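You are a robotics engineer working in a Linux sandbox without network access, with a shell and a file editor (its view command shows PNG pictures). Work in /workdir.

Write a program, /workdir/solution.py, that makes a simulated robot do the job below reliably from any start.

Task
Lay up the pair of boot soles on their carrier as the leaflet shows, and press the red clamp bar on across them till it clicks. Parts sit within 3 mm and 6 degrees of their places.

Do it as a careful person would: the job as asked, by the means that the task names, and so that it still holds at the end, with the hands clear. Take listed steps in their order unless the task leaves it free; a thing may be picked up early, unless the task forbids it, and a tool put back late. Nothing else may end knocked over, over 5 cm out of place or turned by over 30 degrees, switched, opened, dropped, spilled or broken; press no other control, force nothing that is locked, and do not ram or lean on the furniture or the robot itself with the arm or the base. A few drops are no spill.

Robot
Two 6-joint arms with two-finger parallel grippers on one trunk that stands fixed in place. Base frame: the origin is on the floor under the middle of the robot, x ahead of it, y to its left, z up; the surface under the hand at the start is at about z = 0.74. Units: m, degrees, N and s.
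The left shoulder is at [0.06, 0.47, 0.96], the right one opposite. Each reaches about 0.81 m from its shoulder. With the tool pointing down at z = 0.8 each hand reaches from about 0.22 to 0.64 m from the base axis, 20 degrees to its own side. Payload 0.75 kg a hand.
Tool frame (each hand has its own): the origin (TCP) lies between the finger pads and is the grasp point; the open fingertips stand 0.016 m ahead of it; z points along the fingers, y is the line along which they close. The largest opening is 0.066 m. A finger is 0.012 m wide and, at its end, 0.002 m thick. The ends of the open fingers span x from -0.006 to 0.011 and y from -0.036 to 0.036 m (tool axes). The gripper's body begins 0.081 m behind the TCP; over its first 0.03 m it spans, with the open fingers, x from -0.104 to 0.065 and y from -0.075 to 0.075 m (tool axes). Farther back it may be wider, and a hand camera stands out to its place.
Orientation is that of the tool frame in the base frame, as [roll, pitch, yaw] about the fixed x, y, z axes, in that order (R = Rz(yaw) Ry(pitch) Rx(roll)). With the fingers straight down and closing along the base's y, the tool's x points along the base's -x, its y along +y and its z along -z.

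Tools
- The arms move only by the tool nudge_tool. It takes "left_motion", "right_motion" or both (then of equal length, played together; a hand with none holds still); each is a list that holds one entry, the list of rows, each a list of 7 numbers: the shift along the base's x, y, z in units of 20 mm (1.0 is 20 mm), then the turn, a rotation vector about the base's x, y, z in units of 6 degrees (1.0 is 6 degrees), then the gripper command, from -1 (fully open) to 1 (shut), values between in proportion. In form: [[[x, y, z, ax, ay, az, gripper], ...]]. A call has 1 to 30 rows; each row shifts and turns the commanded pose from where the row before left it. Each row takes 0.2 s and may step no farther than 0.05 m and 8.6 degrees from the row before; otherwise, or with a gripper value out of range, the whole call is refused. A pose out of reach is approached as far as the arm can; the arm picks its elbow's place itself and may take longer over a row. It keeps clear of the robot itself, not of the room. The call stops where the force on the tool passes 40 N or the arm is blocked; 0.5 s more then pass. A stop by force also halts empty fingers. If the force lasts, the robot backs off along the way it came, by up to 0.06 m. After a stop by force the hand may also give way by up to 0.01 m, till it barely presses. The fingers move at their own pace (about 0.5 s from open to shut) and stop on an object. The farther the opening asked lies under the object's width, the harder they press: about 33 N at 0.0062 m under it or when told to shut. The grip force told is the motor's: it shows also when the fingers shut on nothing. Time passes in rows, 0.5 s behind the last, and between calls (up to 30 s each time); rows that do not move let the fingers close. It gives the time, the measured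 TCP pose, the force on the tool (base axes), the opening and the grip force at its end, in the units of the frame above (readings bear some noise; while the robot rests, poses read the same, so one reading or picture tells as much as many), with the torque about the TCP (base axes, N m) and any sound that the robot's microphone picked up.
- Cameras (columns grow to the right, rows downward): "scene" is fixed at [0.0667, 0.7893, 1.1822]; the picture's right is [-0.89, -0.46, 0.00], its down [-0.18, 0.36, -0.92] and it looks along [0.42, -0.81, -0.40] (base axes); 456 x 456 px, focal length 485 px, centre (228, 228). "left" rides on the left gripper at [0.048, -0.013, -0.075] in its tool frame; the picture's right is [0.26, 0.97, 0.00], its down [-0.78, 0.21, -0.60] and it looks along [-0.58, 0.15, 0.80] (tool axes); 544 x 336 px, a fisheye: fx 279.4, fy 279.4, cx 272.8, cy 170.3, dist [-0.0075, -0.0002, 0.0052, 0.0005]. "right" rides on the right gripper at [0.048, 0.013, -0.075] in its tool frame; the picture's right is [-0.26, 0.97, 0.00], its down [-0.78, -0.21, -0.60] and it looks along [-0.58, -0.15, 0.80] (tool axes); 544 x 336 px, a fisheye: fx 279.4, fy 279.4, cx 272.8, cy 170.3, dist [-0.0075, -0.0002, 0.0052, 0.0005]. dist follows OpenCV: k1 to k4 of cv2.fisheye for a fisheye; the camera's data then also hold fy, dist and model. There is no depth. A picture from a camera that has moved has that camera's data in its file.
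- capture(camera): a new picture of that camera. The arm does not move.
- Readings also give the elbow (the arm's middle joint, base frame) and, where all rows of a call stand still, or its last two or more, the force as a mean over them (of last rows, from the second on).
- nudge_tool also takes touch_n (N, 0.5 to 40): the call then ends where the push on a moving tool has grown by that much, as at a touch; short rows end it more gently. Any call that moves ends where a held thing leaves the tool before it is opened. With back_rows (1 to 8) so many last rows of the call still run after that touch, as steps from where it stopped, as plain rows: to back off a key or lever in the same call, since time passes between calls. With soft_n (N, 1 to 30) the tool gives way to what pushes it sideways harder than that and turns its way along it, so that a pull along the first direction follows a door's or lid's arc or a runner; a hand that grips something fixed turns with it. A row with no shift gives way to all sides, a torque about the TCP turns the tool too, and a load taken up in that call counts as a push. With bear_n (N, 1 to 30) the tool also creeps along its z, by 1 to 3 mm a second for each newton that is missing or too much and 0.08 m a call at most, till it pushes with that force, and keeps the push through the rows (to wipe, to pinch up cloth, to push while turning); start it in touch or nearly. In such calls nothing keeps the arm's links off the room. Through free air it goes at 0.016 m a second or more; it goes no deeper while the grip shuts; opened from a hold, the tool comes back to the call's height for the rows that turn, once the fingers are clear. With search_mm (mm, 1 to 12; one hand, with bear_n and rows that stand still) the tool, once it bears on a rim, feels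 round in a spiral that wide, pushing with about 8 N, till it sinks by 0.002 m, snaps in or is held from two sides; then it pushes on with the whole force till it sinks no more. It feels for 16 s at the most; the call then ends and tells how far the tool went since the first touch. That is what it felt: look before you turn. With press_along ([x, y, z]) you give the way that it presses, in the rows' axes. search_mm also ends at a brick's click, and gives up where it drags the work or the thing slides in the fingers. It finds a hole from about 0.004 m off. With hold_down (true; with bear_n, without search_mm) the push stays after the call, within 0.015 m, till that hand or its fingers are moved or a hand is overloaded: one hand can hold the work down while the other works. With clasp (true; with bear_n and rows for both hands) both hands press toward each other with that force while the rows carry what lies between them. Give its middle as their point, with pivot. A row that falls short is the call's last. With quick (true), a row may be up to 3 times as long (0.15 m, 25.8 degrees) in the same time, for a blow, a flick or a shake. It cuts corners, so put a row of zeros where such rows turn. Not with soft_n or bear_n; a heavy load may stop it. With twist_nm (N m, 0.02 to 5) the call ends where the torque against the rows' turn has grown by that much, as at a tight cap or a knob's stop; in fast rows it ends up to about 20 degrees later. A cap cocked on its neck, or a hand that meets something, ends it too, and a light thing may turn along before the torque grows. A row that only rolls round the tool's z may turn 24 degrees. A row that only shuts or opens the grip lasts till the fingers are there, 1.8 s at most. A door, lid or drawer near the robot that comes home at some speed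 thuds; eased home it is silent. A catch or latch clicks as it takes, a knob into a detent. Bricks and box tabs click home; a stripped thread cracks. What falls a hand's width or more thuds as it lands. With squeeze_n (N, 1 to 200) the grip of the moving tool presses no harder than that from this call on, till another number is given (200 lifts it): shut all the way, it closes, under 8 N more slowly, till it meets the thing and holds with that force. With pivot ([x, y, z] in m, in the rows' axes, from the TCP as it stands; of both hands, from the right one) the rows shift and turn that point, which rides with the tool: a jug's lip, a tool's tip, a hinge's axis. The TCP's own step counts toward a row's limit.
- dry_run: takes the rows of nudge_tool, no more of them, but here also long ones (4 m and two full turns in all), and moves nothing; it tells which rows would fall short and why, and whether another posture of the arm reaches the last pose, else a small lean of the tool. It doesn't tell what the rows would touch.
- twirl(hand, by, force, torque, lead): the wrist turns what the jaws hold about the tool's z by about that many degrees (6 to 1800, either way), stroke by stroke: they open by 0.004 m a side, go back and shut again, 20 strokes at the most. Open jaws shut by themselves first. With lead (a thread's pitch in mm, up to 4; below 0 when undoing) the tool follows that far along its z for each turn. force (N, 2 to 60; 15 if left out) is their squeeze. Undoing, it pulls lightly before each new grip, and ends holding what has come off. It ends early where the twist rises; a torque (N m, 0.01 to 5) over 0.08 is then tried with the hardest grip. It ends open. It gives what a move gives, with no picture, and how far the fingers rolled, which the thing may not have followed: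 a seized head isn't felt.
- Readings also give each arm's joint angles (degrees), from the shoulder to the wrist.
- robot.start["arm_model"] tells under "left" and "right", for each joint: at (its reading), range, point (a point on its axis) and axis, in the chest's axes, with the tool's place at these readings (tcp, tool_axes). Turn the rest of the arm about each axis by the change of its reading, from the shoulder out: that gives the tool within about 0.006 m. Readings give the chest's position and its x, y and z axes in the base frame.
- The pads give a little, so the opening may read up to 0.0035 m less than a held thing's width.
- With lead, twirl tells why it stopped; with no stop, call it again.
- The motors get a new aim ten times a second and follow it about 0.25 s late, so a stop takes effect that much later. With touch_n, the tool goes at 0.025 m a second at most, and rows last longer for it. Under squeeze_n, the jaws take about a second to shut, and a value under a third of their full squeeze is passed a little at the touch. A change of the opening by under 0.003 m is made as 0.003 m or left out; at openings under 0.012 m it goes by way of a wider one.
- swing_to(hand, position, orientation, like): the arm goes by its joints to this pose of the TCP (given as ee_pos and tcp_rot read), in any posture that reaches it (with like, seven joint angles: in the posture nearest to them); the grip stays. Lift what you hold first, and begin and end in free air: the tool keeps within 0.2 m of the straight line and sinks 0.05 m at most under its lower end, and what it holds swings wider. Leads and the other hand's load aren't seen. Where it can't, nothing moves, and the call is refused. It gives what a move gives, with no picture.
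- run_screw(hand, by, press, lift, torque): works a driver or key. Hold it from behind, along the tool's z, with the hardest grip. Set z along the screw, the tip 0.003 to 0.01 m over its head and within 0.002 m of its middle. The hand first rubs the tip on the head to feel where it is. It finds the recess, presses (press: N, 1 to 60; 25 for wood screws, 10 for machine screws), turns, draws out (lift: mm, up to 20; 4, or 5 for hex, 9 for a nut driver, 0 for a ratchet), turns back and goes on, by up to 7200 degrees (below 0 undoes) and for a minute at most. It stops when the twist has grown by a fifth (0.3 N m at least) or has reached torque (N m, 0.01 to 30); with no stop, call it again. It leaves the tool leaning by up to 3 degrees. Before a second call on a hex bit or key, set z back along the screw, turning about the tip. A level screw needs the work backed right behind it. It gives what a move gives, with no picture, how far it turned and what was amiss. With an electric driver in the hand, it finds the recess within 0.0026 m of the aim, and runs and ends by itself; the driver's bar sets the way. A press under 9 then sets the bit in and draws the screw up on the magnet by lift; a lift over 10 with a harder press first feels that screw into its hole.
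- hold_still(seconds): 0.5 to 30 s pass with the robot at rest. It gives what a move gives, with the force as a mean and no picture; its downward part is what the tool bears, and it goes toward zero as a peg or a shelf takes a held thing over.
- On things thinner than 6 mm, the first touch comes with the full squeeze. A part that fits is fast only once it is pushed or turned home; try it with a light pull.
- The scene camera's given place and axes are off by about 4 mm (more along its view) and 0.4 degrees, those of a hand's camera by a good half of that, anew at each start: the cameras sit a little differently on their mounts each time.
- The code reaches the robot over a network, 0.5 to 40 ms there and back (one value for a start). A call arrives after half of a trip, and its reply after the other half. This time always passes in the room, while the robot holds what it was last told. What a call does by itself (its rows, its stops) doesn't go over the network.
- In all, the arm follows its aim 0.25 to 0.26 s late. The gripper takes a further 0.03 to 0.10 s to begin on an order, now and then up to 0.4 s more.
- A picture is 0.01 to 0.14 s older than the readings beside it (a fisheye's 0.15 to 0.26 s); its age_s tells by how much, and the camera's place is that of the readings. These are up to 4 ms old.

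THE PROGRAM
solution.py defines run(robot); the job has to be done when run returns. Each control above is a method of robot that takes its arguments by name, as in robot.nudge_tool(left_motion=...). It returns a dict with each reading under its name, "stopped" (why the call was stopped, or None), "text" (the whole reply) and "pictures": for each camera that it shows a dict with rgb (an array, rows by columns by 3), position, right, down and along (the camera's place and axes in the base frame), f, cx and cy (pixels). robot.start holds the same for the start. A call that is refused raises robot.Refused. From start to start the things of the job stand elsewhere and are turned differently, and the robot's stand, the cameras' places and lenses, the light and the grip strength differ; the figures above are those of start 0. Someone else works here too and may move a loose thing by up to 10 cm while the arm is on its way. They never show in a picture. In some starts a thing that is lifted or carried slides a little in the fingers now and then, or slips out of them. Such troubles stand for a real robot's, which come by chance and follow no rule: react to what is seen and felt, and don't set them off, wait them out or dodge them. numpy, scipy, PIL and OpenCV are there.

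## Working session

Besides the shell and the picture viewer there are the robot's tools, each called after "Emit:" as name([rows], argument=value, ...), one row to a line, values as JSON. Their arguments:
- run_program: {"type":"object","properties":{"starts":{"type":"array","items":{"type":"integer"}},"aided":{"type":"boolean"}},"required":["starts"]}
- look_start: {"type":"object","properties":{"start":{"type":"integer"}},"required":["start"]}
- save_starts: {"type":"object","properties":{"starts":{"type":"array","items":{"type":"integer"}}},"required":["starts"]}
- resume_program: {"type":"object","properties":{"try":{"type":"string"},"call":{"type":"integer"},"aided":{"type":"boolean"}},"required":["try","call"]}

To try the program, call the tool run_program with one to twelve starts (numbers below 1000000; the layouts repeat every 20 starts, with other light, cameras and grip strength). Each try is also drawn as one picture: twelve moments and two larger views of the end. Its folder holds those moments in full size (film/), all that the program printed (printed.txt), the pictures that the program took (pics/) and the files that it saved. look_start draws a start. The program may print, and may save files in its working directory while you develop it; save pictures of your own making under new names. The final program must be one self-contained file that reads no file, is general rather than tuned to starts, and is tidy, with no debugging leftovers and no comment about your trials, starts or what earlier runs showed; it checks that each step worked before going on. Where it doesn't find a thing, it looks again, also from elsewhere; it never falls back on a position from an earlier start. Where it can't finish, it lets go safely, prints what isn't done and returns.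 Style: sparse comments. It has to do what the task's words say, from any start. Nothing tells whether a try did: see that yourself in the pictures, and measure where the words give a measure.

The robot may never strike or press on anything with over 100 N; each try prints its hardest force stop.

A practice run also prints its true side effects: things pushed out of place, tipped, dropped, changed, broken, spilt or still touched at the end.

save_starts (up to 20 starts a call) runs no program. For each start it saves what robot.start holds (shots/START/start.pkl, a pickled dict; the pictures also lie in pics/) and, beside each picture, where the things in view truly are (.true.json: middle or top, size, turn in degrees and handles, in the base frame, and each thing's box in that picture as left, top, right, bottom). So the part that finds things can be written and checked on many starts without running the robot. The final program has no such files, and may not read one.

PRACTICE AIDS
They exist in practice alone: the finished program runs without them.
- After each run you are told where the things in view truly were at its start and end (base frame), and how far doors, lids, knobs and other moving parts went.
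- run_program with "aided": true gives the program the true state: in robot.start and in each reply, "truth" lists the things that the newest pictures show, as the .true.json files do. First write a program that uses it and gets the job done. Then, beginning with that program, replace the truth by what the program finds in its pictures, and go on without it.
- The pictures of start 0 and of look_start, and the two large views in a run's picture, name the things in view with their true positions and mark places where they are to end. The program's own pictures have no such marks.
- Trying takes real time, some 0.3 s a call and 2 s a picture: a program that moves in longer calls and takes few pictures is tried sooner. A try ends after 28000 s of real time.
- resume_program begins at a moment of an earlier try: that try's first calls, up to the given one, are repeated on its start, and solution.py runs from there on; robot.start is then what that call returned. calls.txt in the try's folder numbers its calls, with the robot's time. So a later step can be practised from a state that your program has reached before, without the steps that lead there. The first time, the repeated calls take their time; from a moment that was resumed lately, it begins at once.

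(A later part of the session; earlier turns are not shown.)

```bash
cd /workdir; cat src/d_vision.py
```

```text
# ---------------------------------------------------------------- pictures


def mount(hand):
    s = SIDE[hand]
    return shift(47.7, -12.8 * s, -74.8) @ turn(2, -14.85 * s) @ turn(1, -36.64) @ turn(2, 90)


def ramp(value, zero, one):
    return np.clip((value - zero) / (one - zero), 0, 1)


def sample(image, uv):
    flat = np.clip(uv, -9, 9999).reshape(-1, 2).astype(np.float32)
    rows = np.resize(flat, (-(-len(flat) // 1024) or 1, 1024, 2))
    values = cv2.remap(image, rows, None, cv2.INTER_LINEAR, borderMode=cv2.BORDER_REPLICATE)
    return values.reshape(-1, *image.shape[2:])[:len(flat)].reshape(uv.shape[:-1] + image.shape[2:])


class View:
    """A hand camera's picture. Its pose, T, is the best estimate of the true one."""

    def __init__(self, picture, arm, white):
        self.hand, self.opening = arm.hand, arm.opening
        self.rgb = picture['rgb'].astype(np.float32)
        self.focal, self.middle, self.dist = np.array([picture['f'], picture['fy']]), np.array([picture['cx'], picture['cy']]), picture['dist']
        axes = Rotation.from_matrix(np.array([picture['right'], picture['down'], picture['along']]).T).as_matrix()
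        self.T = pose(axes, np.array(picture['position']) * 1000)
        self.q = arm.q + np.linalg.lstsq(jacobian(arm.hand, arm.q), gap_between(self.T @ inv(mount(arm.hand)), fk(arm.hand, arm.q)), rcond=None)[0]
        self.white = white
        self.frame = np.zeros(self.rgb.shape[:2], np.uint8)
        v, u = np.indices(self.frame.shape)
        self.frame[3:-3, 3:-3] = 1
        self.frame[np.hypot(u - self.middle[0], v - self.middle[1]) > 295] = 0
        self.free = self.frame
        self.likeness = {}

    def project(self, X, T=np.eye(4)):
        c = apply(inv(self.T) @ T, X)
        r = norm(c[..., :2]) + 1e-9
        a = np.minimum(np.arctan2(r, c[..., 2]), 1.6)
        return c[..., :2] * (a * np.polyval([*self.dist[::-1], 1], a * a) / r)[..., None] * self.focal + self.middle

    def paint(self, cells, T, grow=0, scale=1):
        mask = np.zeros(np.multiply(self.frame.shape, scale), np.uint8)
        for cell in cells:
            uv = (self.project(cell, T) + 0.5) * scale - 0.5
            cv2.fillConvexPoly(mask, cv2.convexHull((uv * 16).astype(np.int32)), 1, 8, 4)
        return cv2.dilate(mask, cv2.getStructuringElement(cv2.MORPH_ELLIPSE, (2 * grow + 1,) * 2)) if grow else mask

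    def hide_fingers(self, tool):
        cells = [(c[:, None] + (c - c[:, None]) * np.array([0, 0.25, 0.5])[:, None, None, None]).reshape(-1, 3) for c in fingers(WEDGE, self.opening)]
        self.free = self.frame & ~self.paint(cells, tool, 3) & ~self.paint(fingers(BOSS, self.opening), tool, 5) & 1

    def without(self, parts):
        """The pixels that show neither the fingers nor any of these parts."""
        mask = self.free
        for part in parts:
            mask = mask & ~self.paint(part.shape.cells, part.pose, 4) & 1
        return mask

    def colour(self, name):
        """How much each pixel looks like a thing of that colour, 0 to 1. A clipped channel may truly be brighter."""
        if name not in self.likeness:
            rgb = cv2.GaussianBlur(self.rgb, (0, 0), 0.7)
            clipped, rgb = ramp(rgb, 242, 252), rgb / self.white.astype(np.float32)
            self.likeness[name] = np.max([likeness(rgb + clipped * (gain * rgb.max(2, keepdims=True) - rgb), name) for gain in (1, 1.18)], 0)
        return self.likeness[name]


def outline(view, shape, T, free):
    """The visible edge points of a shape, their pixels, and the outward normals and tones there."""
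    X, along, out, tone = shape.edges(apply(inv(T), view.T[:3, 3]))
    uv = view.project(X, T)
    n = unit(view.project(X + along * 0.01, T) - uv)[:, ::-1] * [1, -1]
    spread = (n * (view.project(X + out * 0.01, T) - uv)).sum(1) * 100
    n *= np.sign(spread)[:, None]
    seen = (sample(free, uv) > 0) & (abs(spread) > 0.4)
    if shape.cells:
        seen &= (tone != 0) | (sample(view.paint(shape.cells, T, scale=2), (uv + n * 1.5) * 2 + 0.5) == 0)
    return X[seen], uv[seen], n[seen], tone[seen, None]


def find_edges(view, colour, uv, n, tone, reach):
    """Offset along each normal to the likeliest edge, and whether there is one."""
    s = np.arange(-reach - 2.5, reach + 2.6, 0.5)
    line = uv[:, None] + n[:, None] * s[:, None]
    slope = gaussian_filter1d(sample(view.rgb, line), 1.2, axis=1, order=1) * 2
    like = sample(view.colour(colour), line)
    strength = np.where(tone, -tone * slope.mean(2), norm(slope) / 1.7)
    worth = np.where(tone, 1, 0.15 + np.clip(np.roll(like, 4, 1) - np.roll(like, -4, 1), 0, 1))
    peak = (strength > np.roll(strength, 1, 1)) & (strength >= np.roll(strength, -1, 1)) & (strength > 2.5) & (abs(s) <= reach)
    score = np.where(peak, worth * np.sqrt(abs(strength)) * np.exp(-1.5 * (s / reach) ** 2), 0)
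    k = score.argmax(1).clip(1, len(s) - 2)
    a, b, c = (strength[np.arange(len(k)), k + d] for d in (-1, 0, 1))
    return s[k] + (0.25 * (a - c) / np.minimum(a - 2 * b + c, -1e-6)).clip(-0.5, 0.5), score.max(1) > 0


class Fit:
    """Pose of a shape refined on its edges in some views. A prior is a pose and its spread in the axes of a frame."""

    def __init__(self, views, shape, colour, T, spread, prior=None, frame=None, free=None):
        prior = T if prior is None else prior
        frame = pose(np.eye(3), apply(prior, shape.centre)) if frame is None else frame
        free = free or [view.free for view in views]
        stiffness = np.diag(1 / np.square(spread))
        self.T = T
        for reach in np.maximum(np.array([6, 5, 4, 3, 2, 2]) * shape.grain, 2):
            away = gap_between(inv(frame) @ self.T @ inv(prior) @ frame, np.eye(4))
            H, b, misses = stiffness.copy(), -stiffness @ away, []
            for view, mask in zip(views, free):
                X, uv, n, tone = outline(view, shape, self.T, mask)
                if len(X) < 3:
                    continue
                offset, found = find_edges(view, colour, uv, n, tone, reach)
                X = apply(inv(frame) @ self.T, X)
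                G = np.stack([((view.project(X + d * 0.01, frame) - uv) * n).sum(1) * 100 for d in np.eye(3)], 1)
                J = np.hstack([G, np.radians(np.cross(X, G))])
                weight = found / (1 + (offset / (0.25 * reach)) ** 2) / (0.4 * reach) ** 2
                H += J.T * weight @ J
                b += J.T * weight @ offset
                misses += list(np.where(found, abs(offset), 9))
            self.T = frame @ twist(np.linalg.solve(H, b)) @ inv(frame) @ self.T
        self.count = len(misses)
        self.share = np.sum(np.exp(-0.5 * np.square(np.divide(misses, 0.8 if len(views) == 1 else 1.3)))) / (self.count + 5)
        self.covariance = inv(H)


JITTER = np.vstack([np.zeros(6), np.random.default_rng(0).normal(size=(200, 6))])


def lock(views, shape, colour, T, span, spread, frame=None, free=None, tries=3):
    """Search the poses within a span of T for the shape's contrast, and refine the best of them."""
    frame = pose(np.eye(3), apply(T, shape.centre)) if frame is None else frame
    free = free or [view.free for view in views]
    moved = lambda d: frame @ shift(*d.T[:3]) @ turn(0, d.T[3]) @ turn(1, d.T[4]) @ turn(2, d.T[5]) @ inv(frame) @ T
    likes = [cv2.GaussianBlur(np.dstack([view.colour(colour), view.colour('light')]), (0, 0), 1.5 * shape.grain) for view in views]

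    def contrast(d, about):
        score = -0.5 * np.square(d / spread).sum(1)
        for view, mask, like in zip(views, free, likes):
            X, _, n, tone = (a[::len(a) // 200 + 1] for a in outline(view, shape, about, mask))
            uv, n = view.project(X, moved(d)), 2.5 * shape.grain * n
            step = np.tanh(3 / shape.grain * (sample(like, uv - n) - sample(like, uv + n)))
            score += (np.where(tone.T, tone.T * step[..., 1], step[..., 0]) * sample(mask, uv)).sum(1)
        return score

    grid = np.stack(np.meshgrid(*[np.linspace(-s, s, 2 * int(min(np.ceil(s / 2), 6)) + 1) for s in span]), -1).reshape(-1, 6)
    score, fits = contrast(grid, T), []
    for _ in range(tries):
        best = grid[score.argmax()]
        score[abs(grid - best).max(1) < 3.1] = -np.inf
        for scale in (1, 1, 0.6, 0.4) * (shape.grain < 1):
            near = best + JITTER * scale * np.minimum(spread, 2) / 1.5
            best = near[contrast(near, moved(best)).argmax()]
        fits.append(Fit(views, shape, colour, moved(best), spread, T, frame, free))
        if fits[-1].share > 0.8 or np.isinf(score).all():
            break
    return max(fits, key=lambda fit: fit.share)


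def search(views, free, shape, colour, z, box, yaws, count=2, cell=2.5):
    """Level poses at height z, anywhere in a box of the table, at which all views show the shape's colour and none around it."""
    x, y = np.meshgrid(np.arange(box[0], box[1], cell), np.arange(box[2], box[3], cell), indexing='ij')
    points = np.vstack([shape.inside, shape.outside])
    weights = np.r_[np.full(len(shape.inside), 1 / len(shape.inside)), np.full(len(shape.outside), -1 / len(shape.outside))]
    floors = np.round((points[:, 2] - points[0, 2]) / 8) * 8 + points[0, 2]
    centre = shape.centre * [1, 1, 0]
    half = int(norm(points[:, :2] - centre[:2]).max() / cell) + 2
    scores = np.zeros((len(yaws),) + x.shape, np.float32)
    for floor in np.unique(floors):
        uvs = [view.project(np.stack([x, y, np.full_like(x, z + floor)], -1)) for view in views]
        like = np.array([sample(view.colour(colour), uv) for view, uv in zip(views, uvs)])
        seen = np.array([sample(mask, uv) for mask, uv in zip(free, uvs)]) > 0
        layer = np.where(seen.any(0), (np.where(seen, like, 9).min(0) + (like * seen).sum(0) / np.maximum(seen.sum(0), 1)) / 2, 0.2)
        for score, yaw in zip(scores, yaws):
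            kernel = np.zeros((2 * half + 1,) * 2, np.float32)
            i, j, _ = (np.round(apply(turn(2, yaw), points[floors == floor] - centre) / cell).astype(int) + half).T
            np.add.at(kernel, (i, j), weights[floors == floor])
            score += cv2.filter2D(layer.astype(np.float32), -1, kernel)
    found = []
    for _ in range(count):
        k, i, j = np.unravel_index(scores.argmax(), scores.shape)
        found.append((scores[k, i, j], level(x[i, j], y[i, j], z, yaws[k]) @ shift(*-centre)))
        scores[abs(wrap(np.array(yaws) - yaws[k])) < 35, max(i - 5, 0):i + 6, max(j - 5, 0):j + 6] = -9
    return found


def covered(view, shape, colour, T, free):
    """The likeness of each pixel that the shape would fill."""
    return view.colour(colour)[(view.paint(shape.cells, T) & free).view(bool)]


def tumble(views, free, shape, colour, T):
    """The pose about where T is, however tilted, in which the shape covers most of its colour."""
    random, middle = np.random.default_rng(0), shift(*shape.centre)
    scored = lambda P: (sum((covered(view, shape, colour, P, mask) - 0.45).sum() for view, mask in zip(views, free)), P)
    pool = [scored(T)]
    for scale in np.geomspace(1, 0.05, 16):
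        pool += [scored(P @ middle @ twist(random.normal(size=6) * scale * np.repeat([8, 30], 3)) @ inv(middle))
                 for _, P in pool for _ in range(120 // len(pool))]
        pool = sorted(pool, key=lambda entry: -entry[0])[:8]
    T = pool[0][1]
    return T if T[2, 2] > 0 or isinstance(shape, Wall) else T @ middle @ turn(0, 180) @ inv(middle)


# ---------------------------------------------------------------- where the arms and the carrier truly are


class Calibration:
    """Kalman filter over each arm's joint offsets, flex and camera mount, and the carrier's x, y and yaw."""
    SPREAD = [2, 2, 2, 3, 3, 3] + [0.08, 0.15, 0.5, 1.0] + [0.2, 0.2, 0.2, 0.3, 0.3, 0.3]

    def __init__(self):
        self.x = np.zeros(2 * len(self.SPREAD) + 3)
        self.P = np.diag(np.square(self.SPREAD * 2 + [0, 0, 0]))
        self.mounts, self.mounted = {hand: mount(hand) for hand in SIDE}, dict.fromkeys(SIDE, False)

    def block(self, hand):
        return np.arange(len(self.SPREAD)) + len(self.SPREAD) * (hand == 'right')

    def offsets(self, hand, q, x=None):
        own = (self.x if x is None else x)[self.block(hand)]
        return own[:6] + np.r_[0, own[6:10], 0] * (gravity(hand, q) - [0, 8, 4, 0, 0, 0])

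    def tool(self, hand, q, x=None):
        return fk(hand, q + self.offsets(hand, q, x))

    def mount(self, hand, x=None):
        return shift(*FINGERTIP) @ twist((self.x if x is None else x)[self.block(hand)][10:]) @ shift(*-FINGERTIP) @ self.mounts[hand]

    def camera(self, view, x=None):
        return self.tool(view.hand, view.q, x) @ self.mount(view.hand, x)

    def reading(self, hand, q):
        """What the joints read when they truly stand at q."""
        return q - self.offsets(hand, q - self.offsets(hand, q))

    def carrier(self, x=None):
        a, b, yaw = (self.x if x is None else x)[-3:]
        return level(a, b, 0, yaw)

    def loosen(self, mm, T=None):
        if T is not None:
            self.x[-3:] = T[0, 3], T[1, 3], heading(T)
        self.P[-3:, -3:] += np.diag([mm, mm, mm / 4]) ** 2

    def update(self, view, fit):
        """Take in a fit of the carrier in a view."""
        seen, middle = inv(view.T) @ fit.T, shift(*CARRIER.centre)
        miss = lambda x: gap_between(self.camera(view, x) @ seen @ middle, self.carrier(x) @ middle)
        noise = 4 * fit.covariance + np.diag([0.4] * 3 + [0.1] * 3) ** 2
        x = self.x.copy()
        for _ in range(2):
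            r = miss(x)
            H = np.zeros((6, len(x)))
            for k in [*self.block(view.hand), -3, -2, -1]:
                H[:, k] = (r - miss(x + np.eye(len(x))[k] * 1e-3)) * 1e3
            K = self.P @ H.T @ inv(H @ self.P @ H.T + noise)
            x = self.x + K @ (r + H @ (x - self.x))
        self.x, self.P = x, self.P - K @ H @ self.P
        self.P = (self.P + self.P.T) / 2
        view.T = self.camera(view)
        view.carrier = view.T @ seen
```

```bash
cd /workdir; cat src/f_plan.py
```

```text
# ---------------------------------------------------------------- room for the hand


def cloud(cells, spacing):
    """Points along the edges and diagonals of convex cells."""
    P = []
    for cell in cells:
        a, b = (cell[k] for k in np.triu_indices(len(cell), 1))
        P.append((a + (b - a) * np.linspace(0, 1, 40)[:, None, None]).reshape(-1, 3))
    P = np.vstack(P)
    return P[np.unique(np.round(P / spacing), axis=0, return_index=True)[1]]


def box(x, y, z):
    return np.stack(np.meshgrid(x, y, z), -1).reshape(-1, 3).astype(float)


FINGER = np.vstack([WEDGE, cloud([WEDGE], 6), cloud([BOSS], 16)])
BODY = [box((-20, 20), (-75, 75), (-81, -111)), box((30, 66), (-35, 35), (-68, -111)), box((-104, -60), (-25, 25), (-93, -111))]
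BODY = np.vstack(BODY + [cloud(BODY, 22)])


def hand_points(opening):
    return np.vstack(fingers(FINGER, opening) + [BODY])


class Relief:
    """Height of whatever stands at each spot, from polygons with their heights."""
    CELL, CORNER, SIZE = 2, np.array([-200, -900]), (900, 640)

    def __init__(self, patches, ground):
        self.maps = {0: np.full(self.SIZE, ground, np.float32)}
        for height, polygon in sorted(patches, key=lambda patch: patch[0]):
            cv2.fillPoly(self.maps[0], [((polygon[:, :2] - self.CORNER) / self.CELL * 16).astype(np.int32)], float(height), 8, 4)

    def clearance(self, X, margin=0):
        """How far the lowest of some points lies over all that is within a margin of it."""
        if margin not in self.maps:
            self.maps[margin] = cv2.dilate(self.maps[0], cv2.getStructuringElement(cv2.MORPH_ELLIPSE, (margin // self.CELL * 2 + 1,) * 2))
        j, i = np.moveaxis(np.rint((X[..., :2] - self.CORNER) / self.CELL).astype(int), -1, 0)
        return (X[..., 2] - self.maps[margin][i.clip(0, self.SIZE[0] - 1), j.clip(0, self.SIZE[1] - 1)]).min(-1)


def patches(cells, T):
    placed = [apply(T, cell).astype(np.float32) for cell in cells]
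    return [(P[:, 2].max(), cv2.convexHull(P[:, :2].copy())[:, 0]) for P in placed]


def fixtures(carrier, desk):
    """The carrier, and room left for the leaflet and other things that lie behind and beside the boards."""
    inner = CARRIER.sole - normals(CARRIER.sole) * 3.5
    rim = np.vstack([CARRIER.sole, CARRIER.sole[:1], inner[:1], inner[::-1]])
    own = [(z, P * [1, side]) for side in (1, -1) for z, P in ((FLOOR, CARRIER.sole), (RIM, rim))]
    own += [(PLATE, trapezoid(330, 270, 270, 1, 200)), (POST + 1, circle(9.5, 16)), (PIN, circle(4.5, 12))]
    strip = lambda x, y0, y1: np.array([(x, y0), (900, y0), (900, y1), (x, y1)])
    others = [(760 + 1.3 * k, strip(235 + k, -300, 200)) for k in range(0, 180, 15)] + [(790, strip(235, -700, 700))]
    others += [(815, strip(-300, 530 * side, 900 * side)) for side in (1, -1)]
    return [(z, apply(T, lifted(P, 0))) for T, flat in ((carrier, own), (desk, others)) for z, P in flat]


def spacers(part):
    """The two blocks that an insole lies on at first."""
    return [(SPACERS, apply(part.pose, lifted(trapezoid(26, 46, 46, 1, 40) + [x, 4 * part.side], 0))) for x in (-88, 80)]


def strain(hand, T):
    """How near a pose of the tool takes the joints to their limits; infinite where it is out of reach."""
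    _, upper, elbow, forearm, pitch, roll = np.moveaxis(ik(hand, T)[0], -1, 0)
    near = np.array([ramp(upper, 55, 67), ramp(elbow - KINK, 40, 10), ramp(abs(forearm), 80, 150),
                     ramp(pitch, 30, 10), ramp(pitch, 105, 120), ramp(abs(roll), 148, 168)])
    return np.where((near >= 1).any(0), np.inf, (near ** 2).sum(0))


def awkwardness(hand, tools, opening, relief):
    """Cost of working at each of some poses of the tool."""
    cost = strain(hand, tools) + strain(hand, shift(z=45) @ tools)
    able = np.isfinite(cost)
    X = apply(tools[able], hand_points(opening))
    body = relief.clearance(X[:, -len(BODY):], 14)
    tight, loose = np.minimum(relief.clearance(X, 2), body), relief.clearance(X, 6)
    cost[able] += np.select([tight < -16, tight < -1.5], [np.inf, 12 - tight], ramp(loose, 0, -6)) + 2 * ramp(body, 15, 0)
    return cost


# ---------------------------------------------------------------- the parts and how to hold them

# colour, width between the fingers, depth of the seat, play in it, turns that leave the part alike
KINDS = {'heel cushion': ('blue', 38, 6, 1.0, range(0, 360, 15)), 'shank': ('yellow', 18, 6, 1.1, (0, 180)),
         'forefoot pad': ('orange', 55, 6, 1.0, (0,)), 'heel counter': ('white', 3, 6, 1.6, (0,)), 'toe guard': ('black', 3, 6, 1.6, (0,)),
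         'insole': ('teal', 57, 0, 1.5, (0,)), 'clamp bar': ('red', 24, PIN - POST, 3.0, (0, 180))}
# where the left insole's waist can lie, with the insole across both soles between the post and the walls
CROSSINGS = [(-47, -10, 89), (-46, 0, 89), (-45, 10, 89), (-45, 20, 89), (-45, 40, 87), (-46, 60, 87), (45, 0, -91), (47, -20, -89)]


def pinches(kind, side, shape):
    """Frames whose y is a line to close along and whose origin is for the lowest corner of the fingers, with their costs."""
    if isinstance(shape, Wall):
        found = []
        for k in range(6, 43, 3):
            n, z = np.r_[shape.normal[k], 0], max(shape.height[k] - 15, 12)
            up, along = unit(n * shape.flare + [0, 0, 1]), np.cross([0, 0, 1], n)
            found.append((pose(np.c_[along, np.cross(up, along), up], np.r_[shape.base[k], z] + n * shape.flare * z), ((k - 24) / 24) ** 2))
        return found
    return {'heel cushion': [(level(0, 0, 4.6, yaw), 0) for yaw in range(0, 180, 15)],
            'shank': [(level(x, 0, 4.6, 0), (x / 25) ** 2) for x in range(-30, 31, 10)],
            'forefoot pad': [(level(0, 0, 4.6, 90), 0)] + [
                (level(15.5 - 17.6 * np.tan(np.radians(abs(yaw))), 0, 4.4, yaw), (yaw / 18) ** 2) for yaw in (-24, -17, -10, 10, 17, 24)],
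            'insole': [(level(x, y * side, z, yaw * side), yaw / 10 + (z == 0)) for x, y, yaw in ((-22, 5.6, 0), (-34, 5.1, 3)) for z in (0, -2.7)],
            'clamp bar': [(level(x, 0, 4, 0), (x / 45) ** 2) for x in range(-60, 61, 20)]}[kind]


def in_sight(hand, X, opening):
    """Which points in the tool's frame its camera sees past the fingers."""
    eye, c = mount(hand)[:3, 3], unit(apply(inv(mount(hand)), X))
    framed = (abs(unit(c[..., :2]) * np.arccos(c[..., 2:])) < [0.9, 0.56]).all(-1)
    front = np.cross(WEDGE[4] - WEDGE[1], [0, 1, 0])
    way = (WEDGE[1] - eye) @ front / ((X - eye) @ front)
    _, y, z = np.moveaxis(eye + (X - eye) * way[..., None], -1, 0)
    return framed & ~((0 < way) & (way < 1) & (0 < abs(y) - opening / 2) & (abs(y) - opening / 2 < 11 - 0.45 * z))


class Part:
    def __init__(self, kind, side):
        self.kind, self.side = kind, side
        self.name = {1: 'left ', -1: 'right ', 0: ''}[side] + kind
        self.shape = SHAPES.get(self.name) or SHAPES[kind]
        self.colour, self.width, self.depth, self.play, self.turns = KINDS[kind]
        self.opening = min(self.width + 15, 66)
        self.place = place(kind, side)
        self.pose, self.seated = None, False
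        self.grasps, self.costs = self.ways_to_hold()

    def ways_to_hold(self):
        """Poses of the tool in the part's frame. Those cost least that give the hand's camera a full view from above."""
        frames, costs = map(np.array, zip(*pinches(self.kind, self.side, self.shape)))
        k, flip, lean = (a.ravel() for a in np.meshgrid(range(len(frames)), (0, 180), np.arange(-50, 46, 5)))
        tips = shift(-0.1 * lean, 0, 5 * abs(np.sin(np.radians(lean))))
        tools = frames[k] @ turn(2, flip) @ tips @ turn(1, lean) @ DOWN @ shift(*-FINGERTIP)
        shown = np.array([in_sight(hand, apply(inv(tools), self.shape.points), self.width + (3 if self.width > 5 else -3)).mean(1) for hand in SIDE])
        cost = costs[k] + ((lean - 20) / 40) ** 2 + (lean / 45) ** 2 + 2 * (1 - shown) ** 2
        cost += 6 * ramp(lean, 10, -10) * (self.depth == 6)
        free = Relief(patches(self.shape.cells, np.eye(4)), -99).clearance(apply(tools, hand_points(self.opening)), 2) > 0
        return tools[free], cost[:, free]

    def shun(self, grasp):
        self.costs = self.costs + 1.5 * ramp(norm(self.grasps[:, :3, 3] - grasp[:3, 3]) + 40 * norm(self.grasps[:, :3, 0] - grasp[:3, 0]), 30, 5)

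    def places(self, carrier):
        return carrier @ self.place @ turn(2, np.array(self.turns))


def stations(part, carrier, desk, relief):
    """Free spots where a part can be put down to be taken anew: on a board, or, for an insole, across the soles."""
    T = np.array([level(x, y * side, 0, yaw) for side in (1, -1) for x, y in ((-70, 195), (0, 195), (-60, 235), (0, 235), (60, 235), (-60, 285), (0, 285))
                  for yaw in range(0, 360, 30)]) @ shift(*-part.shape.centre[:2])
    top = lambda T, margin: -relief.clearance(apply(T, lifted(np.vstack([part.shape.points, part.shape.inside])[:, :2], 0)), margin)
    T = shift(z=BOARD) @ desk @ T[(top(desk @ T, 8) < BOARD + 2) & (abs(apply(T, part.shape.foot)[..., 1]).min(1) > 160)]
    if part.kind == 'insole':
        x, y, yaw = np.transpose(CROSSINGS)
        across = carrier @ level(x, y * part.side, 0, yaw * part.side) @ shift(22, -5.6 * part.side)
        T = np.vstack([T, shift(z=top(across, 0)) @ across])
    return T[T[:, 2, 3] < POST]


def plan(part, carrier, desk, relief, held=None, aside=False):
    """The cheapest hand and grasp, and where to take the part with them: to its place, or to a station on the way there."""
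    def costs(poses, hands=SIDE, grasps=part.grasps, own=part.costs / 2):
        tools = (poses[:, None] @ grasps).reshape(-1, 4, 4)
        return np.stack([awkwardness(hand, tools, part.opening, relief).reshape(len(poses), len(grasps)) for hand in hands], 1) + own

    goals, slack = part.places(carrier), shift(z=5 if held else 1.5)
    lands = slack @ goals
    first = ([held[0]], held[1][None], 0) if held else (list(SIDE), part.grasps, part.costs / 2)
    start = 0 if held else costs(part.pose[None])
    total = start + costs(lands, *first) + 100 * aside
    if total.min() > 4.5 + 2 * bool(held):
        halts = stations(part, carrier, desk, relief)
        take, leave = costs(halts), costs(slack @ halts)
        onward = (take + costs(lands).min(0)).min((1, 2), initial=np.inf) + 3
        onward = np.minimum(onward, (take + (leave + onward[:, None, None]).min(0, initial=np.inf)).min((1, 2), initial=np.inf) + 3)
        total = np.vstack([total, start + (costs(slack @ halts, *first) if held else leave) + onward[:, None, None]])
        goals = np.vstack([goals, halts])
    goal, hand, grasp = np.unravel_index(total.argmin(), total.shape)
    return total.min(), first[0][hand], first[1][grasp], goals[goal], goal < len(lands)
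```

```bash
cd /workdir; cat src/g_job.py
```

```text
# ---------------------------------------------------------------- looking and moving


def gaze(hand, target, distance, spin):
    """Joint angles that point the hand's camera at a target from above."""
    away, eye = target - shoulder(hand), mount(hand)[:3, 3]
    for lean in range(0, 50, 10):
        R = (turn(2, np.degrees(np.arctan2(away[1], away[0]))) @ turn(1, -lean) @ turn(2, spin * SIDE[hand]) @ DOWN)[:3, :3]
        q, short = ik(hand, pose(R, target - R @ (eye + distance * unit(FINGERTIP - eye))), 25)
        if short < 15:
            break
    return q


def parked(hand):
    return ik(hand, shift(360, 420 * SIDE[hand], 1000) @ DOWN)[0]


# span and spread of the search for a part in the fingers: as it was taken, and after it has slid
HOLD_SPREADS = {'round': (([4, 0, 2, 0, 0, 8], [2.5, 0.7, 1, 1.2, 0.8, 4]), ([12, 0, 12, 0, 0, 4], [8, 1, 8, 1.5, 1.2, 3])),
                'long': (([4, 0, 2, 0, 0, 8], [2.5, 0.7, 1, 1.2, 1.5, 4]), ([12, 0, 12, 0, 12, 4], [8, 1, 8, 1.5, 7.5, 3])),
                'heel counter': (([0, 0, 2, 0, 0, 10], [1.2, 0.7, 1, 1.2, 1.5, 6]), ([0, 0, 12, 0, 12, 12], [2, 0.8, 8, 1.2, 8, 10])),
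                'toe guard': (([0, 0, 4, 0, 4, 10], [1.5, 0.8, 2, 1.2, 2.5, 6]), ([0, 0, 12, 0, 12, 12], [2, 0.8, 8, 1.2, 8, 10]))}


class Hold:
    """A part in a hand. The grasp is the tool's pose in the part's frame."""

    def __init__(self, part, arm, grasp):
        self.part, self.hand, self.origin = part, arm.hand, part.pose
        self.grasp = self.anchor = grasp
        self.share, self.aim = 0, np.zeros(4)
        across, pinch = unit(grasp[:3, 1] * [1, 1, 0]), apply(grasp, [1.5, 0, 13])
        self.shape = part.shape.squashed(across, arm.opening + 1.2) if part.kind == 'forefoot pad' else part.shape
        self.hub = inv(grasp) @ level(*part.shape.hub(pinch), heading(grasp @ turn(2, 90)) - 90)


class Bench:
    """Both arms, and what is known of the carrier and the parts."""

    def __init__(self, robot):
        self.robot = robot
        self.arms = {hand: Arm(robot, hand) for hand in SIDE}
        self.cal = Calibration()
        self.white = {hand: np.ones(3) for hand in SIDE}
        self.parts = [Part(kind, side) for kind in PLACES for side in (1, -1)] + [Part('clamp bar', 0)]
        self.hold = self.busy = None
        self.desk, self.blocks = np.eye(4), []

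    def known(self, but=None):
        for part in self.parts:
            if part.seated:
                part.pose = self.cal.carrier() @ part.place
        return [part for part in self.parts if part.pose is not None and part is not but]

    def relief(self, but=None):
        ground = BOARD if but is None or self.hold else min(apply(but.pose, but.shape.points)[:, 2].min(), BOARD)
        parts = [patch for part in self.known(but) for patch in patches(part.shape.cells, part.pose)]
        return Relief(fixtures(self.cal.carrier(), self.desk) + self.blocks + parts, ground)

    def holds(self, hand):
        return self.hold if self.hold and self.hold.hand == hand else None

    def tool(self, hand):
        return self.cal.tool(hand, self.arms[hand].q)

    def run_through(self, hand, poses, free=True, onward=False):
        path = np.unwrap(np.vstack([self.arms[hand].q, ik(hand, np.array(poses), 6)[0]]), period=360, axis=0)[1:]
        path[:, 5] = path[:, 5].clip(-172, 172)
        self.arms[hand].follow([self.cal.reading(hand, q) for q in path], free, onward)

    def line(self, hand, *corners, free=False):
        """Straight from pose to pose, in short rows."""
        poses = [self.tool(hand) @ shift(*FINGERTIP)]
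        for corner in corners:
            start = poses[-1]
            d = gap_between(corner @ shift(*FINGERTIP), start)
            for s in np.linspace(0, 1, int(norm(d[:3]) / 9 + norm(d[3:]) / 3) + 3)[1:]:
                s = s * (2 - s)
                poses.append(pose(twist(d * s)[:3, :3] @ start[:3, :3], start[:3, 3] + d[:3] * s))
        self.run_through(hand, np.array(poses[1:]) @ shift(*-FINGERTIP), free)

    def travel(self, hand, goal, room=14):
        """Straight up, across no higher than need be, and straight down to the goal's joint angles."""
        arm = self.arms[hand]
        start = ik(hand, self.tool(hand))[0]
        start += 360 * np.round((arm.q - start) / 360)
        count = int(max(norm((goal - start)[3:]) / 7.5, abs(goal - start)[:3].max() / 4, norm((fk(hand, goal) - fk(hand, start))[:3, 3]) / 22)) + 6
        s = np.cumsum(np.minimum(np.minimum(np.arange(count), np.arange(count, 0, -1)), 4))[:, None]
        s = s / s[-1]
        T = fk(hand, start + (goal - start) * s)
        points = hand_points(max(arm.opening, 33 * (1 - arm.grip)))
        hold = self.holds(hand)
        if hold:
            points = np.vstack([points, apply(inv(hold.grasp), hold.shape.points)])
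            up = T[:, :3, :3] @ hold.grasp[2, :3]
            upright = Rotation.from_rotvec(np.cross(up, unit(up[0] + (up[-1] - up[0]) * s))).as_matrix()
            T = T @ shift(z=-HAND)
            T[:, :3, :3] = upright @ T[:, :3, :3]
            T = T @ shift(z=HAND)
        rise = np.maximum(room - self.relief(hold and hold.part).clearance(apply(T, points), 10), 0)
        rise = (rise - 4 * np.maximum(abs(np.arange(count) - np.arange(count)[:, None]) - 1, 0)).max(1).clip(0)
        steps = lambda height: height * (1 - np.cos(np.linspace(0, np.pi, int(height / 11) + 3)[1:-1])) / 2 if height > 1 else np.zeros(0)
        down = np.r_[steps(rise[-1])[::-1], 0] if rise[-1] > 0 else np.zeros(0)
        self.run_through(hand, [*shift(z=steps(rise[0])) @ T[0], *shift(z=rise) @ T, *shift(z=down) @ T[-1]])

    def picture(self, hand):
        view = View(self.robot.capture(camera=hand)['pictures'][hand], self.arms[hand], self.white[hand])
        view.T = self.cal.camera(view)
        view.hide_fingers(self.cal.tool(hand, view.q))
        return view

    def look(self, hand):
        """A picture, which also updates the pose of the held part and of the carrier."""
        view = self.picture(hand)
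        if self.holds(hand):
            self.check_hold(view)
        self.locate(view, 8)
        if self.holds(hand):
            self.hold.part.pose = self.cal.tool(hand, view.q) @ inv(self.hold.grasp)
        return view

    def locate(self, view, span, least=0.6):
        free, carrier = view.without(self.known()), self.cal.carrier()
        view.carrier, view.located, view.lost = carrier, False, False
        if len(outline(view, CARRIER, carrier, free)[0]) > 70:
            fit = lock([view], CARRIER, 'light', carrier, [span, span, 0, 0, 0, span / 4], [10, 10, 4, 2, 2, 3], free=[free])
            note('carrier', view, fit, CARRIER, free, gap_between(fit.T @ shift(*CARRIER.centre), carrier @ shift(*CARRIER.centre)))  #dbg
            view.located, view.lost = fit.share > max(least, 0.75 * (fit.count < 120)), fit.share < 0.6
            if view.located:
                self.cal.update(view, fit)

    def check_hold(self, view):
        """Measure how the part lies in the fingers. Its outline tells little of its depth, so that stays as it was unless the part has slid."""
        hold, tool = self.hold, self.cal.tool(view.hand, view.q)
        part, hub, anchor = hold.part, tool @ hold.hub, tool @ inv(hold.anchor)
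        followed = isinstance(part.shape, Wall) and hold.share > 0
        shape, plump = hold.shape.sunk(6) if followed else hold.shape, part.kind in ('heel cushion', 'forefoot pad')
        near, wide = HOLD_SPREADS.get(part.kind, HOLD_SPREADS['round' if plump else 'long'])
        if hold.share:
            spread = np.array([0.6, 0.3, 0.3, 0.4, 0.4 if plump else 2.5, 0.6]) / (20 if part.kind == 'toe guard' else 1)
            fit = Fit([view], shape, part.colour, tool @ inv(hold.grasp), spread, anchor, hub)
        else:
            fit = lock([view], shape, part.colour, anchor, *near, hub, tries=6)
        note('held', view, fit, shape, view.free, gap_between(inv(hub) @ fit.T @ inv(anchor) @ hub, np.eye(4)))  #dbg
        if fit.share < (0.55 if followed else 0.85):
            starts = [(anchor, wide)] + [(shift(*-drop * anchor[:3, 2]) @ anchor, near) for drop in (3.5, 7)]
            slid = max((lock([view], shape, part.colour, T, *room, hub, tries=4) for T, room in starts), key=lambda fit: fit.share)
            note('held wide', view, slid, shape, view.free, gap_between(inv(hub) @ slid.T @ inv(anchor) @ hub, np.eye(4)))  #dbg
            if slid.share > max(fit.share + (0.15 if followed else 0.07), 0.62):
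                fit, hold.share = slid, 0
        if fit.share < (0.3 if hold.share else 0.5):
            raise Trouble(f'the {part.name} is not seen in the hand')
        part.pose, hold.grasp = fit.T, inv(fit.T) @ tool
        if not hold.share:
            hold.anchor, hold.share = hold.grasp, fit.share

    def view_of(self, hand, x, y, distance, spin):
        """Look at a spot given in the carrier's frame."""
        self.travel(hand, gaze(hand, apply(self.cal.carrier(), [x, y, 770]), distance, spin), 40)
        return self.look(hand)

    def another_view(self, hand, target, distance, views):
        """Look at a point from a direction unlike those of earlier views."""
        q = np.array([gaze(hand, target, distance, spin) for spin in range(-180, 180, 20)])
        tools = fk(hand, q)
        sight = unit((tools @ mount(hand))[:, :3, 3] - target)
        cost = np.minimum(strain(hand, tools), 5) + abs(q - self.arms[hand].q).max(1) / 150 + ramp(sight[:, 2], 0.8, 0.5)
        for view in views:
            cost += 3 * ramp(sight @ unit(view.T[:3, 3] - target), 0.8, 1)
        self.travel(hand, q[cost.argmin()], 25)
        return self.look(hand)

    def use(self, hand):
        if self.busy not in (None, hand):
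            self.arms[self.busy].set_grip(66)
            self.travel(self.busy, parked(self.busy), 25)
        self.busy = hand

    # ------------------------------------------------------------ finding things

    def find_carrier(self, hand):
        for x, y, spin in ((500, 30, 140), (450, 100, 0), (560, -20, -120), (480, 60, 70)):
            q = gaze(hand, np.array([x, y * SIDE[hand], 770]), 330, spin)
            self.travel(hand, q, 40)
            view = self.picture(hand)
            if not self.cal.mounted[hand]:
                view.T = mount(hand)
                fit = lock([view], Fingers(view.opening), 'light', np.eye(4), [4, 4, 4, 0, 0, 0], [3, 3, 3, 0.01, 0.01, 0.01], free=[view.frame])
                note('fingers', view, fit, Fingers(view.opening), view.frame, fit.T[:3, 3])  #dbg
                if fit.share < 0.5:
                    continue
                self.cal.mounts[hand], self.cal.mounted[hand] = inv(fit.T) @ mount(hand), True
                view.T = self.cal.camera(view)
                view.hide_fingers(self.cal.tool(hand, view.q))
            for _, T in search([view], [view.free], CARRIER, 'light', 0, (300, 750, -250, 250), np.arange(-21, 22, 3)):
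                fit = lock([view], CARRIER, 'light', T, [4, 4, 0, 6, 6, 0], [20, 20, 20, 5, 5, 5], tries=6)
                note('found carrier', view, fit, CARRIER, view.free, fit.T[:3, 3])  #dbg
                if fit.share > 0.6:
                    if not any(self.cal.x):
                        self.cal.loosen(40, fit.T)
                        self.desk = self.cal.carrier()
                    self.cal.update(view, fit)
                    sole = sample(view.rgb, view.project(CARRIER.inside, view.carrier))
                    sole = sole[(sole.mean(1) > np.percentile(sole.mean(1), 30)) & (sole.max(1) < 250) | (sole.mean(1) == np.sort(sole.mean(1))[len(sole) // 2])]
                    self.white[hand] = np.median(sole / sole.mean(1)[:, None], 0)
                    return
        raise Trouble('the carrier is not to be seen')

    def regain_carrier(self, hand):
        """Look for the carrier in widening rings about where it was."""
        start, views = self.cal.carrier(), []
        self.cal.loosen(15)
        for _ in range(3):
            views.append(self.another_view(hand, apply(start, CARRIER.centre), 300, views))
            for offset in sorted(box(range(-100, 101, 20), range(-100, 101, 20), 0), key=norm) if views[-1].lost else ():
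                self.cal.loosen(3, shift(*offset) @ start)
                self.locate(views[-1], 12, 0.72)
                if views[-1].located:
                    break
            if views[-1].located:
                return
            self.cal.loosen(0, start)
        raise Trouble('the carrier is not to be seen')

    def refine(self, part, views, T, span):
        """Fit a part near a pose, whose tilt is kept unless another fits clearly better. One view tells little of a flat part's tilt."""
        sunk = part.depth == 6 and self.from_place(part, T) < 6
        free, shape = [view.without(self.known(part)) for view in views], part.shape.sunk(FLOOR - T[2, 3]) if sunk else part.shape
        wall = isinstance(shape, Wall)

        def fitted(T, span, rocking):
            fit = lock(views, shape, part.colour, T, [span, span, 0, rocking, rocking, 4], [10, 10, 4, *[10 if rocking else 0.7] * 2, 10], free=free)
            like = np.concatenate([covered(view, shape, part.colour, fit.T, mask) for view, mask in zip(views, free)])
            fit.worth = fit.share * min(like.sum() / (len(like) + 1) * 2, 1) * min(fit.count / 30, 1)
            return fit

        fit = fitted(T, span, 0)
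        if fit.worth < 0.85 and wall or fit.worth < 0.72 and len(views) > 1:
            other, margin = fitted(T, span, min(2 * span, 8)), 0.06 if wall else 0.12
            if tilt(other.T) < 3.5:
                other, margin = fitted(levelled(other.T, shape.centre), 2, 0), 0
            fit = other if other.worth > fit.worth + margin else fit
        note(part.name, views[-1], fit, shape, free[-1], np.r_[gap_between(fit.T @ shift(*part.shape.centre), T @ shift(*part.shape.centre)), fit.worth, tilt(fit.T)])  #dbg
        return fit

    def from_place(self, part, T):
        return norm(apply(T, part.shape.centre) - apply(self.cal.carrier() @ part.place, part.shape.centre))

    def judge(self, part, views):
        """Measure whether a part sits in its place."""
        carrier = self.cal.carrier()
        for view in views:
            view.T, view.carrier = carrier @ inv(view.carrier) @ view.T, carrier
        places, middle = part.places(carrier), shift(*part.shape.centre)
        place = places[abs(wrap(heading(places) - heading(part.pose))).argmin()]
        fit = self.refine(part, views, place, 2)
        miss = gap_between(fit.T @ middle, place @ middle)
        note('inspect', None, None, None, None, np.r_[miss, fit.worth])  #dbg
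        highest = {'clamp bar': 6, 'insole': 5, 'toe guard': 2.6}.get(part.kind, 1.9)
        square = len(part.turns) > 2 or abs(miss[5]) < 4.5
        part.seated = bool(fit.worth > 0.5 and norm(miss[:2]) < 2.3 and miss[2] < highest and tilt(fit.T) < 3.5 and square)
        return fit

    def spot(self, part, views, area, heights):
        """The best fit of a part anywhere in an area of the table."""
        free = [view.without(self.known(part)) for view in views]
        yaws = [0] if len(part.turns) > 2 else np.arange(0, 360 / len(part.turns), 10)
        found = sorted((hit for z in heights for hit in search(views, free, part.shape, part.colour, z, area, yaws)), key=lambda hit: -hit[0])
        fits = [self.refine(part, views, T, 4) for score, T in found[:3] if score > max(0.2, 0.75 * found[0][0])]
        return max(fits, key=lambda fit: fit.worth, default=None)

    def survey(self, hand):
        """Learn the arm's errors from views of the carrier; give views of the board on its side."""
        side = SIDE[hand]
        self.use(hand)
        self.find_carrier(hand)
        for x, y, distance, spin in ((-40, 60, 230, 0), (30, 50, 220, -80), (40, 60, 200, 110)):
            self.view_of(hand, x, y * side, distance, spin)
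        self.desk = self.cal.carrier()
        return [self.view_of(hand, x, y * side, 325, spin) for x, y, spin in ((-70, 260, -100), (0, 330, 0), (60, 280, 100))]

    def take_stock(self, views):
        side, (x, y) = SIDE[views[0].hand], self.cal.carrier()[:2, 3]
        area = (x - 205, x + 205, *sorted([y + 140 * side, y + 510 * side]))
        for view in views:
            view.T = self.cal.camera(view)
        for part in self.parts:
            if part.pose is None and (part.side == side or part.kind in ('insole', 'clamp bar')):
                fit = self.spot(part, views, area, [SPACERS if part.kind == 'insole' else BOARD])
                if fit and fit.worth > 0.65:
                    part.pose = fit.T

    def find(self, part):
        """Look for a part about where it was last seen, then all over the table."""
        middle = apply(self.cal.carrier(), [0, 0, BOARD])
        spots = [middle + [0, y * (part.side or -1) * (-1 if part.kind == 'insole' else 1), 0] for y in (290, 0, -290)]
        if part.pose is not None:
            spots.insert(0, np.r_[apply(part.pose, part.shape.centre)[:2], BOARD])
        part.pose, part.seated = None, False
        for spot in spots:
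            hand, views = 'left' if spot[1] > 0 else 'right', []
            self.use(hand)
            self.arms[hand].set_grip(66)
            for _ in range(3):
                views.append(self.another_view(hand, spot, 310, views))
            fit = self.spot(part, views, (spot[0] - 230, spot[0] + 230, spot[1] - 220, spot[1] + 220), (TABLE, BOARD, SPACERS, FLOOR, FLOOR + 10))
            if fit and fit.worth > 0.2:
                spot, views = apply(fit.T, part.shape.centre), []
                for _ in range(2):
                    views.append(self.another_view(hand, spot, 220, views))
                fit = self.refine(part, views, fit.T, 6)
                if fit.worth < 0.7:
                    views.append(self.another_view(hand, spot, 220, views))
                    T = tumble(views, [view.without(self.known(part)) for view in views], part.shape, part.colour, fit.T)
                    fit = max((self.refine(part, views, T, 2) for T in (fit.T, T)), key=lambda fit: fit.worth)
                if fit.worth > 0.5:
                    part.pose = fit.T
                    if self.from_place(part, fit.T) < 6:
                        self.judge(part, views)
                    return
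        raise Trouble(f'the {part.name} is not to be seen')
```

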